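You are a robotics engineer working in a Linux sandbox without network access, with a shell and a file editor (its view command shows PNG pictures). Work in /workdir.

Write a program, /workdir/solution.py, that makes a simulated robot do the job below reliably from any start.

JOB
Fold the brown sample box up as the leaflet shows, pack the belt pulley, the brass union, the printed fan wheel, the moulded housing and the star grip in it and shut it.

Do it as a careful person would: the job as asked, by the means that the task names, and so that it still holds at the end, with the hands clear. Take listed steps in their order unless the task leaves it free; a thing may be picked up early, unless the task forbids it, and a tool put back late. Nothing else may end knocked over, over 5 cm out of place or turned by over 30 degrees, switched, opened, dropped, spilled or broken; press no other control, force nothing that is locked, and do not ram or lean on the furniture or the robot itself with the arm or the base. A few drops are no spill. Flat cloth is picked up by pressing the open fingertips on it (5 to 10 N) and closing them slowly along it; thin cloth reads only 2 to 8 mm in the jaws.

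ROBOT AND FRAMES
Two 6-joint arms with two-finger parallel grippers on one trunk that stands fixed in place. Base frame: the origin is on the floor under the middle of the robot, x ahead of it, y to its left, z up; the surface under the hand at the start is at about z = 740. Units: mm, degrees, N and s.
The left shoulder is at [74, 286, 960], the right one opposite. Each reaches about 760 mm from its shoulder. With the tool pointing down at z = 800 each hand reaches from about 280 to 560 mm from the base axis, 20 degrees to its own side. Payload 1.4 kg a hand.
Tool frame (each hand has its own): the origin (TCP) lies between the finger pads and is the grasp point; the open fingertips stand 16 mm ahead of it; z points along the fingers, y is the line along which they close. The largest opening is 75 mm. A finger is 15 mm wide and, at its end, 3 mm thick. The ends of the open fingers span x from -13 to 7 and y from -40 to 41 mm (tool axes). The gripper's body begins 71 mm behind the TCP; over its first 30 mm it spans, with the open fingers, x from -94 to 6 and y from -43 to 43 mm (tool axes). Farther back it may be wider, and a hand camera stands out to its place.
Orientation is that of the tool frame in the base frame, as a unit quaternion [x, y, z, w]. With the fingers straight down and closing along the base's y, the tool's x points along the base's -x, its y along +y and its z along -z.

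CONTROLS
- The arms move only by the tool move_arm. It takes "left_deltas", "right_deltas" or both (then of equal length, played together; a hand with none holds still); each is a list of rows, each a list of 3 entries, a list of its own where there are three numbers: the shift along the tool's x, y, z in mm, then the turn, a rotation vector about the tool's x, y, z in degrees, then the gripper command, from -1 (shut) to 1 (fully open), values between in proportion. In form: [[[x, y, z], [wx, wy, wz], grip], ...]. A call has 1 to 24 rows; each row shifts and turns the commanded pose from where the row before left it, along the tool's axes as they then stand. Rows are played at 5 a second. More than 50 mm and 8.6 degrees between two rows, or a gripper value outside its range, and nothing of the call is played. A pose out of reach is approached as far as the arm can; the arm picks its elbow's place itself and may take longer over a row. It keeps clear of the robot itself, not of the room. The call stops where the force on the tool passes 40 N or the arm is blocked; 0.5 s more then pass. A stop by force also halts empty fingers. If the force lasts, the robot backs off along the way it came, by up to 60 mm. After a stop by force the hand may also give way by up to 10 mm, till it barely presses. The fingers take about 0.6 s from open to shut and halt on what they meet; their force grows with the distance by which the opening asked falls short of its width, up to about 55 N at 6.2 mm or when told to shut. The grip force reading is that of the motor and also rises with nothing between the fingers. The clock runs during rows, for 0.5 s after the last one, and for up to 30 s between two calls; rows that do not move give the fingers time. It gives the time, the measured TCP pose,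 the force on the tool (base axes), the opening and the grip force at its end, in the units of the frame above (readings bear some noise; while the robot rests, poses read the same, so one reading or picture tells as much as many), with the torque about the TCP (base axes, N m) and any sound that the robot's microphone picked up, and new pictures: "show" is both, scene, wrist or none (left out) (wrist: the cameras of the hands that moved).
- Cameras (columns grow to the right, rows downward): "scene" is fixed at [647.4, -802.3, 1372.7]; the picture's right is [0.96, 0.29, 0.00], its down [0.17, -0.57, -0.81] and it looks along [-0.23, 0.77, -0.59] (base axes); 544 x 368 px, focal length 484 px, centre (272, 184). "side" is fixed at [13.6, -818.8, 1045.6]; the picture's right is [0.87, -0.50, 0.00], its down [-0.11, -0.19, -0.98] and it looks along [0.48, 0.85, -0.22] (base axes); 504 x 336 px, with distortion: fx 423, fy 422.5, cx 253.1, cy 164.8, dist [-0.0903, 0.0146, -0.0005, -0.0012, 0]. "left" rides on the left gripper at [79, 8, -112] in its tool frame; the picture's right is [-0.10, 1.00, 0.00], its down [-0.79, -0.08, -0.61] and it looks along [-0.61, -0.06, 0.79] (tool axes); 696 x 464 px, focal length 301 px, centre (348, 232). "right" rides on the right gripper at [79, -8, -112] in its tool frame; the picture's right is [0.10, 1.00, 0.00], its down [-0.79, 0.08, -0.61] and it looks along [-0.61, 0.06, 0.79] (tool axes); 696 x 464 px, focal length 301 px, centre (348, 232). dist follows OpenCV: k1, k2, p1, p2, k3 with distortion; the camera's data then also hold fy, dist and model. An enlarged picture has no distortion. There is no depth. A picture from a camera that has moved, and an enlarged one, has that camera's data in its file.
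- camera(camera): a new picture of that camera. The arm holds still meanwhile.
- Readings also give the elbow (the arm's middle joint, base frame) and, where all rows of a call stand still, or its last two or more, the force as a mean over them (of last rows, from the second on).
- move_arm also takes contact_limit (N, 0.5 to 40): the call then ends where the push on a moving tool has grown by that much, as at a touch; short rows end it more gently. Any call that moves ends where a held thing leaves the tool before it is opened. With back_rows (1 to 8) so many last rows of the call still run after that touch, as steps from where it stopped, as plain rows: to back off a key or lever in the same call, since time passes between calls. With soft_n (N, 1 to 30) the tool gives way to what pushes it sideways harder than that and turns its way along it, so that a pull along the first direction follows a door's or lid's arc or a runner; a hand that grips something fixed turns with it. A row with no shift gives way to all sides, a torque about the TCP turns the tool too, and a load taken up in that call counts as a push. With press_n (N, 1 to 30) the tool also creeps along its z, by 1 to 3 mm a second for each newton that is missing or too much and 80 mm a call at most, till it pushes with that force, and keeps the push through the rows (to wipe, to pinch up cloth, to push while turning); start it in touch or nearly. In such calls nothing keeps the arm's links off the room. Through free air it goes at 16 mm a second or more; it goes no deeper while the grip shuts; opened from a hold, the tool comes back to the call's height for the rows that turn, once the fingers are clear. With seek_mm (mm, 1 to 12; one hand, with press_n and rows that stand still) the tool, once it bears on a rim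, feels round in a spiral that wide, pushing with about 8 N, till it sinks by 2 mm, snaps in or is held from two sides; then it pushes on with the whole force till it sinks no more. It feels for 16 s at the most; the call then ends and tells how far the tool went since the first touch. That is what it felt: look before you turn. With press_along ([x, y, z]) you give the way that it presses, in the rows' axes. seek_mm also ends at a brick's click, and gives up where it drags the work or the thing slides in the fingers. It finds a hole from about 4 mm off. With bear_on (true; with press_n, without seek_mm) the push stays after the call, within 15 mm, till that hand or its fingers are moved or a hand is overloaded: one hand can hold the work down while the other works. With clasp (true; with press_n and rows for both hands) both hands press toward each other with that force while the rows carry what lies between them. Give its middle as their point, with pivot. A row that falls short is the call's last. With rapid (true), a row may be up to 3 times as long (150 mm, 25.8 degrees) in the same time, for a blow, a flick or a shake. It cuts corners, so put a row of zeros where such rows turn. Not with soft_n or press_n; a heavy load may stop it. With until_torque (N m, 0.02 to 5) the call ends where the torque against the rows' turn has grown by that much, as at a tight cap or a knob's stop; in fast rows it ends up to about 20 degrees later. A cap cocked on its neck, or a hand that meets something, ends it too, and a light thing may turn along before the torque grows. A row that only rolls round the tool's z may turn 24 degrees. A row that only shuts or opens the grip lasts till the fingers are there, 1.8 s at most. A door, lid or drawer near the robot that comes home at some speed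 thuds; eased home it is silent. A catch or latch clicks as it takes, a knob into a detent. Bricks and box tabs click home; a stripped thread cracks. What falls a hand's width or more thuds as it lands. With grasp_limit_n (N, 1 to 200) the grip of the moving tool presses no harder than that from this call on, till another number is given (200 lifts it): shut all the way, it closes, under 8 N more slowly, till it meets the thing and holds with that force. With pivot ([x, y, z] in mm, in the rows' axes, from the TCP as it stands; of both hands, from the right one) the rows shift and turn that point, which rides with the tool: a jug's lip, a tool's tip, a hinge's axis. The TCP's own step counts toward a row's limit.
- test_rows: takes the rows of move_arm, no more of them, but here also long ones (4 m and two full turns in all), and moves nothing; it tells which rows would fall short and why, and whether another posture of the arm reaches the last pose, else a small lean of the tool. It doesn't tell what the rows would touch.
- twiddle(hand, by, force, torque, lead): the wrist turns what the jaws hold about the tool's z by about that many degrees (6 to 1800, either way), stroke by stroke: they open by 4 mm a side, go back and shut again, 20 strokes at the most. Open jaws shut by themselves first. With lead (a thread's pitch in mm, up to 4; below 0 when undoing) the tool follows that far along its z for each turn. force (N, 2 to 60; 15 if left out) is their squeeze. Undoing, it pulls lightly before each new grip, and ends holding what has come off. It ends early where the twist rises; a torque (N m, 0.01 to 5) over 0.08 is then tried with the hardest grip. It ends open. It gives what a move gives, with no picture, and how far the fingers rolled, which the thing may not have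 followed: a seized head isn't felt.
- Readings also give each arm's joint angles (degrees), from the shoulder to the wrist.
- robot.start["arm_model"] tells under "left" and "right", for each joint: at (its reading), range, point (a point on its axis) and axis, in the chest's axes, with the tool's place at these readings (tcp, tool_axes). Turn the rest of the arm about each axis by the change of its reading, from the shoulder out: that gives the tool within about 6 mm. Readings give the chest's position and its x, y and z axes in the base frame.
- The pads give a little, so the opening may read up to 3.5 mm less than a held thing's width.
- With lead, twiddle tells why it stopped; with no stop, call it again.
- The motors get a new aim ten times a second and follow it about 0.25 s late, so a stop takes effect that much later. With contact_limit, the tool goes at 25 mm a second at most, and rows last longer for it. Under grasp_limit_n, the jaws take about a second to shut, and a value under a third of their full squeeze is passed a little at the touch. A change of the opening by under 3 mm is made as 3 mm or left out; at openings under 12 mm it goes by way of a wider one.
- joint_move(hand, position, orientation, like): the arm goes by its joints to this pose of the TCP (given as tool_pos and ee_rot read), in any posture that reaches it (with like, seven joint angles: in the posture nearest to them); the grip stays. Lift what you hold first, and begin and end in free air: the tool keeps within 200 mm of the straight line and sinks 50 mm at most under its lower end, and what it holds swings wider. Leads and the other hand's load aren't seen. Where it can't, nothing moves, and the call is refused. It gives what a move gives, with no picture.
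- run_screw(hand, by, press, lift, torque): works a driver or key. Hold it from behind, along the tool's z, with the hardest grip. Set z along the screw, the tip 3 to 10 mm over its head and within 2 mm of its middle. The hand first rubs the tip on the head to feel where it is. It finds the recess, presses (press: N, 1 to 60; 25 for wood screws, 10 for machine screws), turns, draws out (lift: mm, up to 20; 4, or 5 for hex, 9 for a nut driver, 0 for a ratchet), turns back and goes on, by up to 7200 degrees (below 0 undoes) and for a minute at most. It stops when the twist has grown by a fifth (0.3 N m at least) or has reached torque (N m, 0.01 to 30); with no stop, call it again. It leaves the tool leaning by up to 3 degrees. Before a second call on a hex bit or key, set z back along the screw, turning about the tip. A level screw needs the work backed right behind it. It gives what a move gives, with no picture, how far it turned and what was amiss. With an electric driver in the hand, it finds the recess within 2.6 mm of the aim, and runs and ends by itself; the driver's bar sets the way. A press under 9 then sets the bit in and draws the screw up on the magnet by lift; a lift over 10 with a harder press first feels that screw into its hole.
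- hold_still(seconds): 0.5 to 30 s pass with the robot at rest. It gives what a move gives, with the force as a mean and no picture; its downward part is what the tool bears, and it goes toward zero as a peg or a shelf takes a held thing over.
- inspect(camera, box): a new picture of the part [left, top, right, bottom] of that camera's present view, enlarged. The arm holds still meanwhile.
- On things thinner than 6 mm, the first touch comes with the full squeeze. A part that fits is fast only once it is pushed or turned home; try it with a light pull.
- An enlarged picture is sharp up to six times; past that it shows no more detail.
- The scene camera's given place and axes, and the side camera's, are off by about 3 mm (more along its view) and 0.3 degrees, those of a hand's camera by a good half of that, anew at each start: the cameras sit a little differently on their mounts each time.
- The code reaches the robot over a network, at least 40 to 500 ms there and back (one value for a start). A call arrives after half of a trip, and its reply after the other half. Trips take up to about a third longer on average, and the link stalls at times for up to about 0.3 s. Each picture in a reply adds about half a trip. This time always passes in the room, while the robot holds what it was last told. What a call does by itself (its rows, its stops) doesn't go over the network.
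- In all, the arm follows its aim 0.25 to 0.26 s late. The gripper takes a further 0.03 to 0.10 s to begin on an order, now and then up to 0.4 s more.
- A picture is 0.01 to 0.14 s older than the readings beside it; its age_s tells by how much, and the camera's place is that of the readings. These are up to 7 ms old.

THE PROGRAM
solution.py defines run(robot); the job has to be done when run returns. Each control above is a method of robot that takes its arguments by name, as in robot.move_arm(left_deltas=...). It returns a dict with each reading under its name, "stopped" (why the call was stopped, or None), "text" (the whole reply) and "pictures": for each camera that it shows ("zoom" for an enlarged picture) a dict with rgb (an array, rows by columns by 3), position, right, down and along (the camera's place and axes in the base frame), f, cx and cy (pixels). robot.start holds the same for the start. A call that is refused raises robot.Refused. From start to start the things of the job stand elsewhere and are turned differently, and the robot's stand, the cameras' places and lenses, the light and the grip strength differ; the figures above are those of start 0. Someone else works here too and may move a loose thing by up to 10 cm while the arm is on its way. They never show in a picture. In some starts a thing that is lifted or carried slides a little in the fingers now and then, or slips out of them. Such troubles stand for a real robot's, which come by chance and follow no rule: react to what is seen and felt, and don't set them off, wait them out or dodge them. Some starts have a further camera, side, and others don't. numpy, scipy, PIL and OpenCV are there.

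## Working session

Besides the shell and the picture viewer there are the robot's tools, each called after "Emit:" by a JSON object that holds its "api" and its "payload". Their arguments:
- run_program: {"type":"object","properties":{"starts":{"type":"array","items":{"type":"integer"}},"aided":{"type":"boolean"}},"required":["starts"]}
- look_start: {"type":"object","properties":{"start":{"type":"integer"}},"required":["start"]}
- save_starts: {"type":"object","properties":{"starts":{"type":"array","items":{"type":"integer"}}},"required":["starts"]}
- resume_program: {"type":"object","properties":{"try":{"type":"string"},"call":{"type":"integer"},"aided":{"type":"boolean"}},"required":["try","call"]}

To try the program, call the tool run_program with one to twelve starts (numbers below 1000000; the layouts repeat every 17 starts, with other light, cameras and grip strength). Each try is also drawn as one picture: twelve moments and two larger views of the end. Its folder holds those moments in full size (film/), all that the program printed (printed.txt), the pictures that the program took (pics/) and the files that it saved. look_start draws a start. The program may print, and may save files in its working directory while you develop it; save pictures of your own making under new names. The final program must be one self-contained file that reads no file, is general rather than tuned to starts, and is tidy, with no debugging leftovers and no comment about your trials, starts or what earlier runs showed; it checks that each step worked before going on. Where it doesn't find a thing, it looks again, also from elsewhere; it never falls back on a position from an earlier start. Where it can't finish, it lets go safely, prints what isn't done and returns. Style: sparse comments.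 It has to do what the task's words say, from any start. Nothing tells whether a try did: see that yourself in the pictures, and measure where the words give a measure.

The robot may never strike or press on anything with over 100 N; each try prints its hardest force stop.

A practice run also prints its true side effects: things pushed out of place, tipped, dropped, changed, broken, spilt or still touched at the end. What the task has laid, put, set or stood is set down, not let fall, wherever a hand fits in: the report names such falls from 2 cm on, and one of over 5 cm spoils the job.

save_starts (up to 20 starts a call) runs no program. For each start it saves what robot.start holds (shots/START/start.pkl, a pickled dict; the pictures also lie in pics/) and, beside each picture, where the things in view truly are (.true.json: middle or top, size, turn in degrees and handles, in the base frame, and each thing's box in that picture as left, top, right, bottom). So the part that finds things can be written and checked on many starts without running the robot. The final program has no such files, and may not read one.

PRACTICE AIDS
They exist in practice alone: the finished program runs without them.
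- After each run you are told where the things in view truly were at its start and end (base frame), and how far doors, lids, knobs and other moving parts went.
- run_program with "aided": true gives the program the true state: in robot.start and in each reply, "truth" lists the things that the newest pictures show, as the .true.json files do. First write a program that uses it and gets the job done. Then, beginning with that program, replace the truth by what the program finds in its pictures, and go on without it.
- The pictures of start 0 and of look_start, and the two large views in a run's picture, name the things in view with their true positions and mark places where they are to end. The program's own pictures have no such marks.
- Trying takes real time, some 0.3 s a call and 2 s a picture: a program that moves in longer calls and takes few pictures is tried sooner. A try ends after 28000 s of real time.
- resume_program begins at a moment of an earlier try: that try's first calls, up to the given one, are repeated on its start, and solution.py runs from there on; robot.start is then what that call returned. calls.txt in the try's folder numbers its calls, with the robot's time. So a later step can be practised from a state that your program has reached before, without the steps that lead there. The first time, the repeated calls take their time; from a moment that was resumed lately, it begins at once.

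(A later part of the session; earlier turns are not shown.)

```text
truly, at the end (base frame, mm): brown sample box middle [320.0, 5.0, 741.0], turned -90.0 degrees; belt pulley middle [293.0, 48.0, 751.0], turned 136.0 degrees; brown sample box inside top [322.0, 5.0, 743.0], turned -90.0 degrees; brass union middle [349.0, 32.0, 752.0], turned 150.0 degrees; printed fan wheel middle [299.0, -42.0, 752.0], turned 15.0 degrees; moulded housing middle [311.0, -1.0, 751.0], turned -91.0 degrees; star grip middle [353.0, -22.0, 752.0], turned 72.0 degrees; brown sample box left side middle [320.0, 96.0, 764.0], turned to 90.5 degrees (shut 90.0, open 0.0); brown sample box right side middle [320.0, -87.0, 764.0], turned to 89.5 degrees (shut 90.0, open 0.0); brown sample box left lid wing middle [324.0, 88.0, 770.0], turned to 103.3 degrees (shut 90.0, open 0.0); brown sample box right lid wing middle [325.0, -80.0, 769.0], turned to 98.2 degrees (shut 90.0, open 0.0); brown sample box left front ear middle [254.0, 67.0, 764.0], turned to 89.6 degrees (shut 90.0, open 0.0); brown sample box right front ear middle [254.0, -59.0, 764.0], turned to 89.6 degrees (shut 90.0, open 0.0); brown sample box left back ear middle [386.0, 71.0, 764.0], turned to 89.4 degrees (shut 90.0, open 0.0); brown sample box right back ear middle [386.0, -61.0, 764.0], turned to 89.4 degrees (shut 90.0, open 0.0); brown sample box wall top middle [254.0, 4.0, 787.0], turned to 86.6 degrees (shut 90.0, open 0.0)
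truly, parts that move: brown sample box right side turns from 90 (shut) to 0 (open) degrees: 0 at the start, -0.1 to 136.3 on the way, 89.5 at the end; brown sample box right back ear turns from 90 (shut) to 0 (open) degrees: 0 at the start, -3.6 to 172 on the way, 89.4 at the end; brown sample box wall top turns from 90 (shut) to 0 (open) degrees: -0 at the start, -0 to 96.2 on the way, 86.6 at the end; brown sample box front wall turns from 90 (shut) to 0 (open) degrees: -0 at the start, -0.1 to 90.7 on the way, 89.4 at the end; brown sample box inner wall turns from 90 (shut) to 0 (open) degrees: 0 at the start, 0 to 106.3 on the way, 92.4 at the end; brown sample box left front ear turns from 90 (shut) to 0 (open) degrees: -0 at the start, -4 to 115.9 on the way, 89.6 at the end; brown sample box right front ear turns from 90 (shut) to 0 (open) degrees: -0 at the start, -3.6 to 113.2 on the way, 89.6 at the end; brown sample box left side turns from 90 (shut) to 0 (open) degrees: 0 at the start, -0.1 to 136.5 on the way, 90.5 at the end
The box is folded, packed and shut.

start 7236: the program ran to its end; ended at 855 s after 282 calls; force stops 0; side effects: none; picture: runs/102_start7236/film.png
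truly, at the start (base frame, mm): brown sample box middle [468.0, -31.0, 741.0], turned -125.0 degrees; belt pulley middle [357.0, 247.0, 748.0], turned -105.0 degrees; brown sample box inside top [470.0, -32.0, 743.0], turned -125.0 degrees; brass union middle [495.0, 242.0, 749.0], turned 10.0 degrees; printed fan wheel middle [347.0, -205.0, 749.0], turned -81.0 degrees; moulded housing middle [489.0, -260.0, 748.0], turned 79.0 degrees; star grip middle [414.0, -308.0, 749.0], turned -80.0 degrees; brown sample box right side middle [404.0, -125.0, 741.0], turned to 0.0 degrees (shut 90.0, open 0.0); brown sample box right front ear middle [326.0, -72.0, 741.0], turned to -0.0 degrees (shut 90.0, open 0.0); brown sample box right back ear middle [479.0, -177.0, 741.0], turned to 0.0 degrees (shut 90.0, open 0.0); brown sample box inner wall middle [351.0, 50.0, 741.0], turned to 0.0 degrees (shut 90.0, open 0.0); brown sample box wall top middle [372.0, 35.0, 741.0], turned to -0.0 degrees (shut 90.0, open 0.0); brown sample box front wall middle [393.0, 21.0, 741.0], turned to -0.0 degrees (shut 90.0, open 0.0); brown sample box right lid wing middle [559.0, -220.0, 741.0], turned to 0.0 degrees (shut 90.0, open 0.0); brown sample box left front ear middle [455.0, 116.0, 741.0], turned to -0.0 degrees (shut 90.0, open 0.0); brown sample box back wall middle [544.0, -83.0, 741.0], turned to -0.0 degrees (shut 90.0, open 0.0)
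truly, at the end (base frame, mm): brown sample box middle [361.0, -2.0, 741.0], turned -90.0 degrees; belt pulley middle [336.0, 43.0, 751.0], turned 130.0 degrees; brown sample box inside top [363.0, -2.0, 743.0], turned -90.0 degrees; brass union middle [390.0, 23.0, 752.0], turned -90.0 degrees; printed fan wheel middle [336.0, -50.0, 752.0], turned 9.0 degrees; moulded housing middle [393.0, -35.0, 751.0], turned -91.0 degrees; star grip middle [347.0, -5.0, 752.0], turned -32.0 degrees; brown sample box left side middle [361.0, 90.0, 764.0], turned to 90.1 degrees (shut 90.0, open 0.0); brown sample box right side middle [361.0, -93.0, 764.0], turned to 90.5 degrees (shut 90.0, open 0.0); brown sample box left lid wing middle [366.0, 81.0, 767.0], turned to 103.2 degrees (shut 90.0, open 0.0); brown sample box right lid wing middle [366.0, -86.0, 766.0], turned to 99.2 degrees (shut 90.0, open 0.0); brown sample box left front ear middle [295.0, 61.0, 764.0], turned to 89.6 degrees (shut 90.0, open 0.0); brown sample box right front ear middle [295.0, -64.0, 764.0], turned to 89.6 degrees (shut 90.0, open 0.0); brown sample box left back ear middle [427.0, 64.0, 764.0], turned to 89.4 degrees (shut 90.0, open 0.0); brown sample box right back ear middle [427.0, -68.0, 764.0], turned to 89.4 degrees (shut 90.0, open 0.0); brown sample box wall top middle [295.0, -2.0, 787.0], turned to 84.1 degrees (shut 90.0, open 0.0)
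truly, parts that move: brown sample box right side turns from 90 (shut) to 0 (open) degrees: 0 at the start, -0.1 to 136 on the way, 90.5 at the end; brown sample box right front ear turns from 90 (shut) to 0 (open) degrees: -0 at the start, -3.1 to 113 on the way, 89.6 at the end; brown sample box right back ear turns from 90 (shut) to 0 (open) degrees: 0 at the start, -3.1 to 170.6 on the way, 89.4 at the end; brown sample box inner wall turns from 90 (shut) to 0 (open) degrees: 0 at the start, 0 to 108.4 on the way, 95 at the end; brown sample box wall top turns from 90 (shut) to 0 (open) degrees: -0 at the start, -0 to 95.2 on the way, 84.1 at the end; brown sample box front wall turns from 90 (shut) to 0 (open) degrees: -0 at the start, -0.1 to 90.7 on the way, 89.4 at the end; brown sample box right lid wing turns from 90 (shut) to 0 (open) degrees: 0 at the start, 0 to 172 on the way, 99.2 at the end; brown sample box left front ear turns from 90 (shut) to 0 (open) degrees: -0 at the start, -2.5 to 116.6 on the way, 89.6 at the end
The box is folded, packed and shut.

start 7237: the program ran to its end; ended at 762 s after 277 calls; force stops 0; side effects: none; picture: runs/102_start7237/film.png
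truly, at the start (base frame, mm): brown sample box middle [384.0, 44.0, 741.0], turned -88.0 degrees; belt pulley middle [307.0, 280.0, 748.0], turned -70.0 degrees; brown sample box inside top [385.0, 45.0, 743.0], turned -88.0 degrees; brass union middle [472.0, 298.0, 749.0], turned -17.0 degrees; printed fan wheel middle [322.0, -202.0, 749.0], turned -103.0 degrees; moulded housing middle [427.0, -160.0, 748.0], turned 89.0 degrees; star grip middle [350.0, -282.0, 749.0], turned -93.0 degrees; brown sample box left front ear middle [286.0, 155.0, 741.0], turned to -0.0 degrees (shut 90.0, open 0.0); brown sample box front wall middle [292.0, 41.0, 741.0], turned to -0.0 degrees (shut 90.0, open 0.0); brown sample box left side middle [380.0, 159.0, 741.0], turned to 0.0 degrees (shut 90.0, open 0.0); brown sample box wall top middle [266.0, 41.0, 741.0], turned to -0.0 degrees (shut 90.0, open 0.0); brown sample box inner wall middle [241.0, 40.0, 741.0], turned to 0.0 degrees (shut 90.0, open 0.0); brown sample box left back ear middle [471.0, 161.0, 741.0], turned to 0.0 degrees (shut 90.0, open 0.0); brown sample box back wall middle [475.0, 48.0, 741.0], turned to -0.0 degrees (shut 90.0, open 0.0); brown sample box right front ear middle [293.0, -73.0, 741.0], turned to -0.0 degrees (shut 90.0, open 0.0); brown sample box right side middle [387.0, -70.0, 741.0], turned to 0.0 degrees (shut 90.0, open 0.0)
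truly, at the end (base frame, mm): brown sample box middle [348.0, 3.0, 741.0], turned -90.0 degrees; belt pulley middle [324.0, 50.0, 751.0], turned 158.0 degrees; brown sample box inside top [350.0, 3.0, 743.0], turned -90.0 degrees; brass union middle [381.0, 31.0, 752.0], turned 150.0 degrees; printed fan wheel middle [323.0, -46.0, 752.0], turned 15.0 degrees; moulded housing middle [335.0, -4.0, 751.0], turned -90.0 degrees; star grip middle [377.0, -26.0, 752.0], turned 71.0 degrees; brown sample box left side middle [348.0, 95.0, 764.0], turned to 89.5 degrees (shut 90.0, open 0.0); brown sample box left lid wing middle [352.0, 86.0, 768.0], turned to 103.3 degrees (shut 90.0, open 0.0); brown sample box right side middle [348.0, -89.0, 764.0], turned to 90.0 degrees (shut 90.0, open 0.0); brown sample box right lid wing middle [353.0, -82.0, 768.0], turned to 98.8 degrees (shut 90.0, open 0.0); brown sample box left front ear middle [282.0, 66.0, 764.0], turned to 89.6 degrees (shut 90.0, open 0.0); brown sample box right front ear middle [282.0, -60.0, 764.0], turned to 89.6 degrees (shut 90.0, open 0.0); brown sample box left back ear middle [414.0, 69.0, 764.0], turned to 89.4 degrees (shut 90.0, open 0.0); brown sample box right back ear middle [414.0, -63.0, 764.0], turned to 89.4 degrees (shut 90.0, open 0.0); brown sample box wall top middle [282.0, 3.0, 787.0], turned to 84.9 degrees (shut 90.0, open 0.0)
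truly, parts that move: brown sample box left front ear turns from 90 (shut) to 0 (open) degrees: -0 at the start, -3 to 118.6 on the way, 89.6 at the end; brown sample box front wall turns from 90 (shut) to 0 (open) degrees: -0 at the start, -0.1 to 90.7 on the way, 89.4 at the end; brown sample box left side turns from 90 (shut) to 0 (open) degrees: 0 at the start, -0.1 to 136 on the way, 89.5 at the end; brown sample box wall top turns from 90 (shut) to 0 (open) degrees: -0 at the start, -0 to 96.2 on the way, 84.9 at the end; brown sample box inner wall turns from 90 (shut) to 0 (open) degrees: 0 at the start, 0 to 107 on the way, 94.2 at the end; brown sample box left back ear turns from 90 (shut) to 0 (open) degrees: 0 at the start, -3 to 171.9 on the way, 89.4 at the end; brown sample box back wall turns from 90 (shut) to 0 (open) degrees: -0 at the start, -0.7 to 37.6 on the way, 27.7 at the end; brown sample box right front ear turns from 90 (shut) to 0 (open) degrees: -0 at the start, -2.6 to 112.6 on the way, 89.6 at the end
The box is folded, packed and shut.

start 7238: the program ran to its end; ended at 750 s after 263 calls; force stops 0; side effects: none; picture: runs/102_start7238/film.png
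truly, at the start (base frame, mm): brown sample box middle [404.0, -59.0, 741.0], turned -89.0 degrees; belt pulley middle [320.0, 217.0, 748.0], turned -58.0 degrees; brown sample box inside top [406.0, -59.0, 743.0], turned -89.0 degrees; brass union middle [452.0, 261.0, 749.0], turned -21.0 degrees; printed fan wheel middle [285.0, -249.0, 749.0], turned -98.0 degrees; moulded housing middle [430.0, -262.0, 748.0], turned 105.0 degrees; star grip middle [356.0, -331.0, 749.0], turned -88.0 degrees; brown sample box left front ear middle [307.0, 53.0, 741.0], turned to -0.0 degrees (shut 90.0, open 0.0); brown sample box left side middle [401.0, 55.0, 741.0], turned to 0.0 degrees (shut 90.0, open 0.0); brown sample box right front ear middle [313.0, -175.0, 741.0], turned to -0.0 degrees (shut 90.0, open 0.0); brown sample box front wall middle [312.0, -61.0, 741.0], turned to -0.0 degrees (shut 90.0, open 0.0); brown sample box wall top middle [286.0, -62.0, 741.0], turned to -0.0 degrees (shut 90.0, open 0.0); brown sample box left back ear middle [492.0, 58.0, 741.0], turned to 0.0 degrees (shut 90.0, open 0.0); brown sample box inner wall middle [261.0, -62.0, 741.0], turned to 0.0 degrees (shut 90.0, open 0.0); brown sample box right side middle [407.0, -173.0, 741.0], turned to 0.0 degrees (shut 90.0, open 0.0); brown sample box back wall middle [496.0, -56.0, 741.0], turned to -0.0 degrees (shut 90.0, open 0.0)
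truly, at the end (base frame, mm): brown sample box middle [345.0, -2.0, 741.0], turned -89.0 degrees; belt pulley middle [319.0, 43.0, 751.0], turned -157.0 degrees; brown sample box inside top [347.0, -2.0, 743.0], turned -89.0 degrees; brass union middle [374.0, 26.0, 752.0], turned 150.0 degrees; printed fan wheel middle [374.0, -36.0, 752.0], turned 76.0 degrees; moulded housing middle [330.0, -8.0, 751.0], turned -89.0 degrees; star grip middle [318.0, -57.0, 752.0], turned 72.0 degrees; brown sample box left side middle [344.0, 90.0, 764.0], turned to 90.0 degrees (shut 90.0, open 0.0); brown sample box right side middle [346.0, -93.0, 764.0], turned to 89.6 degrees (shut 90.0, open 0.0); brown sample box left lid wing middle [349.0, 82.0, 768.0], turned to 103.2 degrees (shut 90.0, open 0.0); brown sample box right lid wing middle [351.0, -86.0, 768.0], turned to 98.8 degrees (shut 90.0, open 0.0); brown sample box left front ear middle [278.0, 61.0, 764.0], turned to 89.6 degrees (shut 90.0, open 0.0); brown sample box right front ear middle [280.0, -65.0, 764.0], turned to 89.6 degrees (shut 90.0, open 0.0); brown sample box left back ear middle [410.0, 65.0, 764.0], turned to 89.4 degrees (shut 90.0, open 0.0); brown sample box right back ear middle [412.0, -67.0, 764.0], turned to 89.4 degrees (shut 90.0, open 0.0); brown sample box wall top middle [279.0, -2.0, 787.0], turned to 85.4 degrees (shut 90.0, open 0.0)
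truly, parts that move: brown sample box left front ear turns from 90 (shut) to 0 (open) degrees: -0 at the start, -3.1 to 117 on the way, 89.6 at the end; brown sample box left side turns from 90 (shut) to 0 (open) degrees: 0 at the start, -0.1 to 136 on the way, 90 at the end; brown sample box right front ear turns from 90 (shut) to 0 (open) degrees: -0 at the start, -2.1 to 113.1 on the way, 89.6 at the end; brown sample box front wall turns from 90 (shut) to 0 (open) degrees: -0 at the start, -0.1 to 90.7 on the way, 89.4 at the end; brown sample box wall top turns from 90 (shut) to 0 (open) degrees: -0 at the start, -0 to 95.8 on the way, 85.4 at the end; brown sample box left back ear turns from 90 (shut) to 0 (open) degrees: 0 at the start, -3 to 169.6 on the way, 89.4 at the end; brown sample box inner wall turns from 90 (shut) to 0 (open) degrees: 0 at the start, 0 to 107.3 on the way, 93.7 at the end; brown sample box right side turns from 90 (shut) to 0 (open) degrees: 0 at the start, -0.1 to 135.5 on the way, 89.6 at the end
The box is folded, packed and shut.

start 7239: the program ran to its end; ended at 935 s after 294 calls; force stops 0; side effects: none; picture: runs/102_start7239/film.png
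truly, at the start (base frame, mm): brown sample box middle [506.0, -98.0, 741.0], turned -122.0 degrees; belt pulley middle [379.0, 165.0, 748.0], turned -119.0 degrees; brown sample box inside top [507.0, -99.0, 743.0], turned -122.0 degrees; brass union middle [477.0, 191.0, 749.0], turned 0.0 degrees; printed fan wheel middle [402.0, -300.0, 749.0], turned -63.0 degrees; moulded housing middle [479.0, -280.0, 748.0], turned 83.0 degrees; star grip middle [463.0, -336.0, 749.0], turned -94.0 degrees; brown sample box right front ear middle [365.0, -144.0, 741.0], turned to -0.0 degrees (shut 90.0, open 0.0); brown sample box right side middle [445.0, -195.0, 741.0], turned to 0.0 degrees (shut 90.0, open 0.0); brown sample box right back ear middle [522.0, -243.0, 741.0], turned to 0.0 degrees (shut 90.0, open 0.0); brown sample box front wall middle [428.0, -49.0, 741.0], turned to -0.0 degrees (shut 90.0, open 0.0); brown sample box wall top middle [406.0, -35.0, 741.0], turned to -0.0 degrees (shut 90.0, open 0.0); brown sample box inner wall middle [385.0, -22.0, 741.0], turned to 0.0 degrees (shut 90.0, open 0.0); brown sample box back wall middle [583.0, -147.0, 741.0], turned to -0.0 degrees (shut 90.0, open 0.0); brown sample box right lid wing middle [603.0, -283.0, 741.0], turned to 0.0 degrees (shut 90.0, open 0.0); brown sample box left front ear middle [487.0, 48.0, 741.0], turned to -0.0 degrees (shut 90.0, open 0.0)
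truly, at the end (base frame, mm): brown sample box middle [349.0, 1.0, 741.0], turned -90.0 degrees; belt pulley middle [325.0, 47.0, 751.0], turned 113.0 degrees; brown sample box inside top [351.0, 1.0, 743.0], turned -90.0 degrees; brass union middle [380.0, 27.0, 752.0], turned 150.0 degrees; printed fan wheel middle [323.0, -45.0, 752.0], turned 75.0 degrees; moulded housing middle [336.0, -1.0, 751.0], turned -90.0 degrees; star grip middle [378.0, -27.0, 752.0], turned 73.0 degrees; brown sample box left side middle [350.0, 92.0, 764.0], turned to 91.3 degrees (shut 90.0, open 0.0); brown sample box left lid wing middle [355.0, 84.0, 767.0], turned to 103.2 degrees (shut 90.0, open 0.0); brown sample box right side middle [349.0, -91.0, 764.0], turned to 90.4 degrees (shut 90.0, open 0.0); brown sample box right lid wing middle [354.0, -83.0, 766.0], turned to 100.3 degrees (shut 90.0, open 0.0); brown sample box left front ear middle [284.0, 63.0, 763.0], turned to 89.6 degrees (shut 90.0, open 0.0); brown sample box right front ear middle [283.0, -62.0, 764.0], turned to 89.6 degrees (shut 90.0, open 0.0); brown sample box left back ear middle [416.0, 66.0, 763.0], turned to 89.5 degrees (shut 90.0, open 0.0); brown sample box right back ear middle [415.0, -65.0, 764.0], turned to 89.4 degrees (shut 90.0, open 0.0); brown sample box wall top middle [283.0, 1.0, 787.0], turned to 84.4 degrees (shut 90.0, open 0.0)
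truly, parts that move: brown sample box right front ear turns from 90 (shut) to 0 (open) degrees: -0 at the start, -2.4 to 113.1 on the way, 89.6 at the end; brown sample box right side turns from 90 (shut) to 0 (open) degrees: 0 at the start, -0.1 to 135.6 on the way, 90.4 at the end; brown sample box right back ear turns from 90 (shut) to 0 (open) degrees: 0 at the start, -2.4 to 172 on the way, 89.4 at the end; brown sample box front wall turns from 90 (shut) to 0 (open) degrees: -0 at the start, -0.1 to 90.7 on the way, 89.4 at the end; brown sample box wall top turns from 90 (shut) to 0 (open) degrees: -0 at the start, -0.2 to 95.3 on the way, 84.4 at the end; brown sample box inner wall turns from 90 (shut) to 0 (open) degrees: 0 at the start, 0 to 109.5 on the way, 94.7 at the end; brown sample box back wall turns from 90 (shut) to 0 (open) degrees: -0 at the start, -0.7 to 39.7 on the way, 30.2 at the end; brown sample box right lid wing turns from 90 (shut) to 0 (open) degrees: 0 at the start, 0 to 172 on the way, 100.3 at the end
The box is folded, packed and shut.

start 7240: the program ran to its end; ended at 762 s after 268 calls; force stops 0; side effects: none; picture: runs/102_start7240/film.png
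truly, at the start (base frame, mm): brown sample box middle [355.0, -99.0, 741.0], turned -64.0 degrees; belt pulley middle [289.0, 200.0, 748.0], turned -103.0 degrees; brown sample box inside top [356.0, -99.0, 743.0], turned -64.0 degrees; brass union middle [389.0, 201.0, 749.0], turned -5.0 degrees; printed fan wheel middle [292.0, -302.0, 749.0], turned -95.0 degrees; moulded housing middle [401.0, -298.0, 748.0], turned 101.0 degrees; star grip middle [327.0, -382.0, 749.0], turned -96.0 degrees; brown sample box left side middle [305.0, 3.0, 741.0], turned to 0.0 degrees (shut 90.0, open 0.0); brown sample box left front ear middle [220.0, -38.0, 741.0], turned to -0.0 degrees (shut 90.0, open 0.0); brown sample box left back ear middle [387.0, 43.0, 741.0], turned to 0.0 degrees (shut 90.0, open 0.0); brown sample box right front ear middle [320.0, -243.0, 741.0], turned to -0.0 degrees (shut 90.0, open 0.0); brown sample box front wall middle [272.0, -139.0, 741.0], turned to -0.0 degrees (shut 90.0, open 0.0); brown sample box wall top middle [249.0, -151.0, 741.0], turned to -0.0 degrees (shut 90.0, open 0.0); brown sample box inner wall middle [226.0, -162.0, 741.0], turned to 0.0 degrees (shut 90.0, open 0.0); brown sample box right side middle [405.0, -202.0, 741.0], turned to 0.0 degrees (shut 90.0, open 0.0); brown sample box back wall middle [437.0, -59.0, 741.0], turned to -0.0 degrees (shut 90.0, open 0.0)
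truly, at the end (base frame, mm): brown sample box middle [333.0, -13.0, 741.0], turned -90.0 degrees; belt pulley middle [307.0, 33.0, 751.0], turned 149.0 degrees; brown sample box inside top [334.0, -13.0, 743.0], turned -90.0 degrees; brass union middle [363.0, 15.0, 752.0], turned -90.0 degrees; printed fan wheel middle [309.0, -56.0, 752.0], turned 15.0 degrees; moulded housing middle [320.0, -16.0, 751.0], turned -90.0 degrees; star grip middle [365.0, -40.0, 752.0], turned 109.0 degrees; brown sample box right side middle [333.0, -105.0, 764.0], turned to 89.8 degrees (shut 90.0, open 0.0); brown sample box right lid wing middle [337.0, -98.0, 769.0], turned to 98.8 degrees (shut 90.0, open 0.0); brown sample box left side middle [333.0, 79.0, 764.0], turned to 89.4 degrees (shut 90.0, open 0.0); brown sample box left lid wing middle [337.0, 70.0, 769.0], turned to 103.2 degrees (shut 90.0, open 0.0); brown sample box right front ear middle [267.0, -76.0, 764.0], turned to 89.6 degrees (shut 90.0, open 0.0); brown sample box left front ear middle [267.0, 50.0, 764.0], turned to 89.6 degrees (shut 90.0, open 0.0); brown sample box right back ear middle [399.0, -79.0, 764.0], turned to 89.4 degrees (shut 90.0, open 0.0); brown sample box left back ear middle [399.0, 53.0, 764.0], turned to 89.4 degrees (shut 90.0, open 0.0); brown sample box wall top middle [267.0, -13.0, 787.0], turned to 86.2 degrees (shut 90.0, open 0.0)
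truly, parts that move: brown sample box left side turns from 90 (shut) to 0 (open) degrees: 0 at the start, -0.1 to 135.7 on the way, 89.4 at the end; brown sample box left front ear turns from 90 (shut) to 0 (open) degrees: -0 at the start, -2.6 to 119.6 on the way, 89.6 at the end; brown sample box left back ear turns from 90 (shut) to 0 (open) degrees: 0 at the start, -2.6 to 172 on the way, 89.4 at the end; brown sample box right front ear turns from 90 (shut) to 0 (open) degrees: -0 at the start, -3.1 to 113 on the way, 89.6 at the end; brown sample box front wall turns from 90 (shut) to 0 (open) degrees: -0 at the start, -0.1 to 90.7 on the way, 89.4 at the end; brown sample box wall top turns from 90 (shut) to 0 (open) degrees: -0 at the start, -0 to 94.8 on the way, 86.2 at the end; brown sample box inner wall turns from 90 (shut) to 0 (open) degrees: 0 at the start, 0 to 107.2 on the way, 92.9 at the end; brown sample box right side turns from 90 (shut) to 0 (open) degrees: 0 at the start, -0.1 to 136 on the way, 89.8 at the end
The box is folded, packed and shut.

start 7241: the program ran to its end; ended at 834 s after 266 calls; force stops 0; side effects: none; picture: runs/102_start7241/film.png
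truly, at the start (base frame, mm): brown sample box middle [388.0, -45.0, 741.0], turned -73.0 degrees; belt pulley middle [374.0, 206.0, 748.0], turned -89.0 degrees; brown sample box inside top [389.0, -45.0, 743.0], turned -73.0 degrees; brass union middle [501.0, 222.0, 749.0], turned 7.0 degrees; printed fan wheel middle [400.0, -249.0, 749.0], turned -54.0 degrees; moulded housing middle [460.0, -258.0, 748.0], turned 77.0 degrees; star grip middle [440.0, -394.0, 749.0], turned -116.0 degrees; brown sample box right front ear middle [330.0, -182.0, 741.0], turned to -0.0 degrees (shut 90.0, open 0.0); brown sample box wall top middle [275.0, -79.0, 741.0], turned to -0.0 degrees (shut 90.0, open 0.0); brown sample box inner wall middle [251.0, -86.0, 741.0], turned to -0.0 degrees (shut 90.0, open 0.0); brown sample box front wall middle [300.0, -72.0, 741.0], turned to -0.0 degrees (shut 90.0, open 0.0); brown sample box left front ear middle [265.0, 37.0, 741.0], turned to -0.0 degrees (shut 90.0, open 0.0); brown sample box right side middle [420.0, -155.0, 741.0], turned to 0.0 degrees (shut 90.0, open 0.0); brown sample box left side middle [355.0, 64.0, 741.0], turned to 0.0 degrees (shut 90.0, open 0.0); brown sample box left back ear middle [442.0, 90.0, 741.0], turned to 0.0 degrees (shut 90.0, open 0.0); brown sample box right back ear middle [508.0, -129.0, 741.0], turned to 0.0 degrees (shut 90.0, open 0.0)
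truly, at the end (base frame, mm): brown sample box middle [343.0, -1.0, 741.0], turned -91.0 degrees; belt pulley middle [320.0, 49.0, 751.0], turned 156.0 degrees; brown sample box inside top [345.0, -1.0, 743.0], turned -91.0 degrees; brass union middle [374.0, 28.0, 752.0], turned -150.0 degrees; printed fan wheel middle [372.0, -30.0, 752.0], turned 78.0 degrees; moulded housing middle [327.0, -9.0, 751.0], turned -92.0 degrees; star grip middle [315.0, -52.0, 752.0], turned -38.0 degrees; brown sample box left side middle [345.0, 90.0, 764.0], turned to 89.6 degrees (shut 90.0, open 0.0); brown sample box left lid wing middle [350.0, 82.0, 768.0], turned to 103.3 degrees (shut 90.0, open 0.0); brown sample box right side middle [341.0, -93.0, 764.0], turned to 89.5 degrees (shut 90.0, open 0.0); brown sample box right lid wing middle [346.0, -86.0, 768.0], turned to 99.4 degrees (shut 90.0, open 0.0); brown sample box left front ear middle [279.0, 64.0, 764.0], turned to 89.6 degrees (shut 90.0, open 0.0); brown sample box right front ear middle [276.0, -63.0, 764.0], turned to 89.6 degrees (shut 90.0, open 0.0); brown sample box left back ear middle [411.0, 63.0, 764.0], turned to 89.4 degrees (shut 90.0, open 0.0); brown sample box right back ear middle [407.0, -69.0, 764.0], turned to 89.4 degrees (shut 90.0, open 0.0); brown sample box wall top middle [277.0, 0.0, 787.0], turned to 85.2 degrees (shut 90.0, open 0.0)
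truly, parts that move: brown sample box right front ear turns from 90 (shut) to 0 (open) degrees: -0 at the start, -2.3 to 112.5 on the way, 89.6 at the end; brown sample box wall top turns from 90 (shut) to 0 (open) degrees: -0 at the start, -0.1 to 95.8 on the way, 85.2 at the end; brown sample box inner wall turns from 90 (shut) to 0 (open) degrees: -0 at the start, -0 to 109.8 on the way, 93.8 at the end; brown sample box front wall turns from 90 (shut) to 0 (open) degrees: -0 at the start, -0.1 to 90.7 on the way, 89.4 at the end; brown sample box left front ear turns from 90 (shut) to 0 (open) degrees: -0 at the start, -2.2 to 115.1 on the way, 89.6 at the end; brown sample box right side turns from 90 (shut) to 0 (open) degrees: 0 at the start, -0.1 to 135.6 on the way, 89.5 at the end; brown sample box left side turns from 90 (shut) to 0 (open) degrees: 0 at the start, -0.1 to 135.5 on the way, 89.6 at the end; brown sample box left back ear turns from 90 (shut) to 0 (open) degrees: 0 at the start, -2.2 to 172 on the way, 89.4 at the end
The box is folded, packed and shut.
```

```bash
cd /workdir && cat runs/102_*/printed.txt | sort | uniq -c && python3 - <<'E'
import cv2,numpy as np,glob
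ims=[]
for d in sorted(glob.glob('runs/102_start*')):
    f=sorted(glob.glob(d+'/pics/*_left.png'),key=lambda x:int(x.split('/')[-1].split('_')[0]))[-1]
    b=cv2.resize(cv2.imread(f),(520,347),interpolation=cv2.INTER_AREA)
    cv2.putText(b,d[-4:]+' '+f.split('/')[-1],(3,18),0,.6,(0,0,255),2);ims.append(b)
cv2.imwrite('tmp/a.png',np.vstack([np.hstack(ims[i:i+3]) for i in range(0,12,3)]))
E
head -5 runs/102_start5112/calls.txt; tail -5 runs/102_start5112/calls.txt
```

```text
     12 The box is folded, packed and shut.
1 0.1 s camera
2 2.3 s move_arm
3 6.3 s move_arm
4 8.8 s move_arm
5 14.6 s move_arm
270 753.5 s move_arm
271 756.5 s move_arm
272 759.3 s move_arm
273 762.8 s move_arm
274 766.2 s move_arm
```

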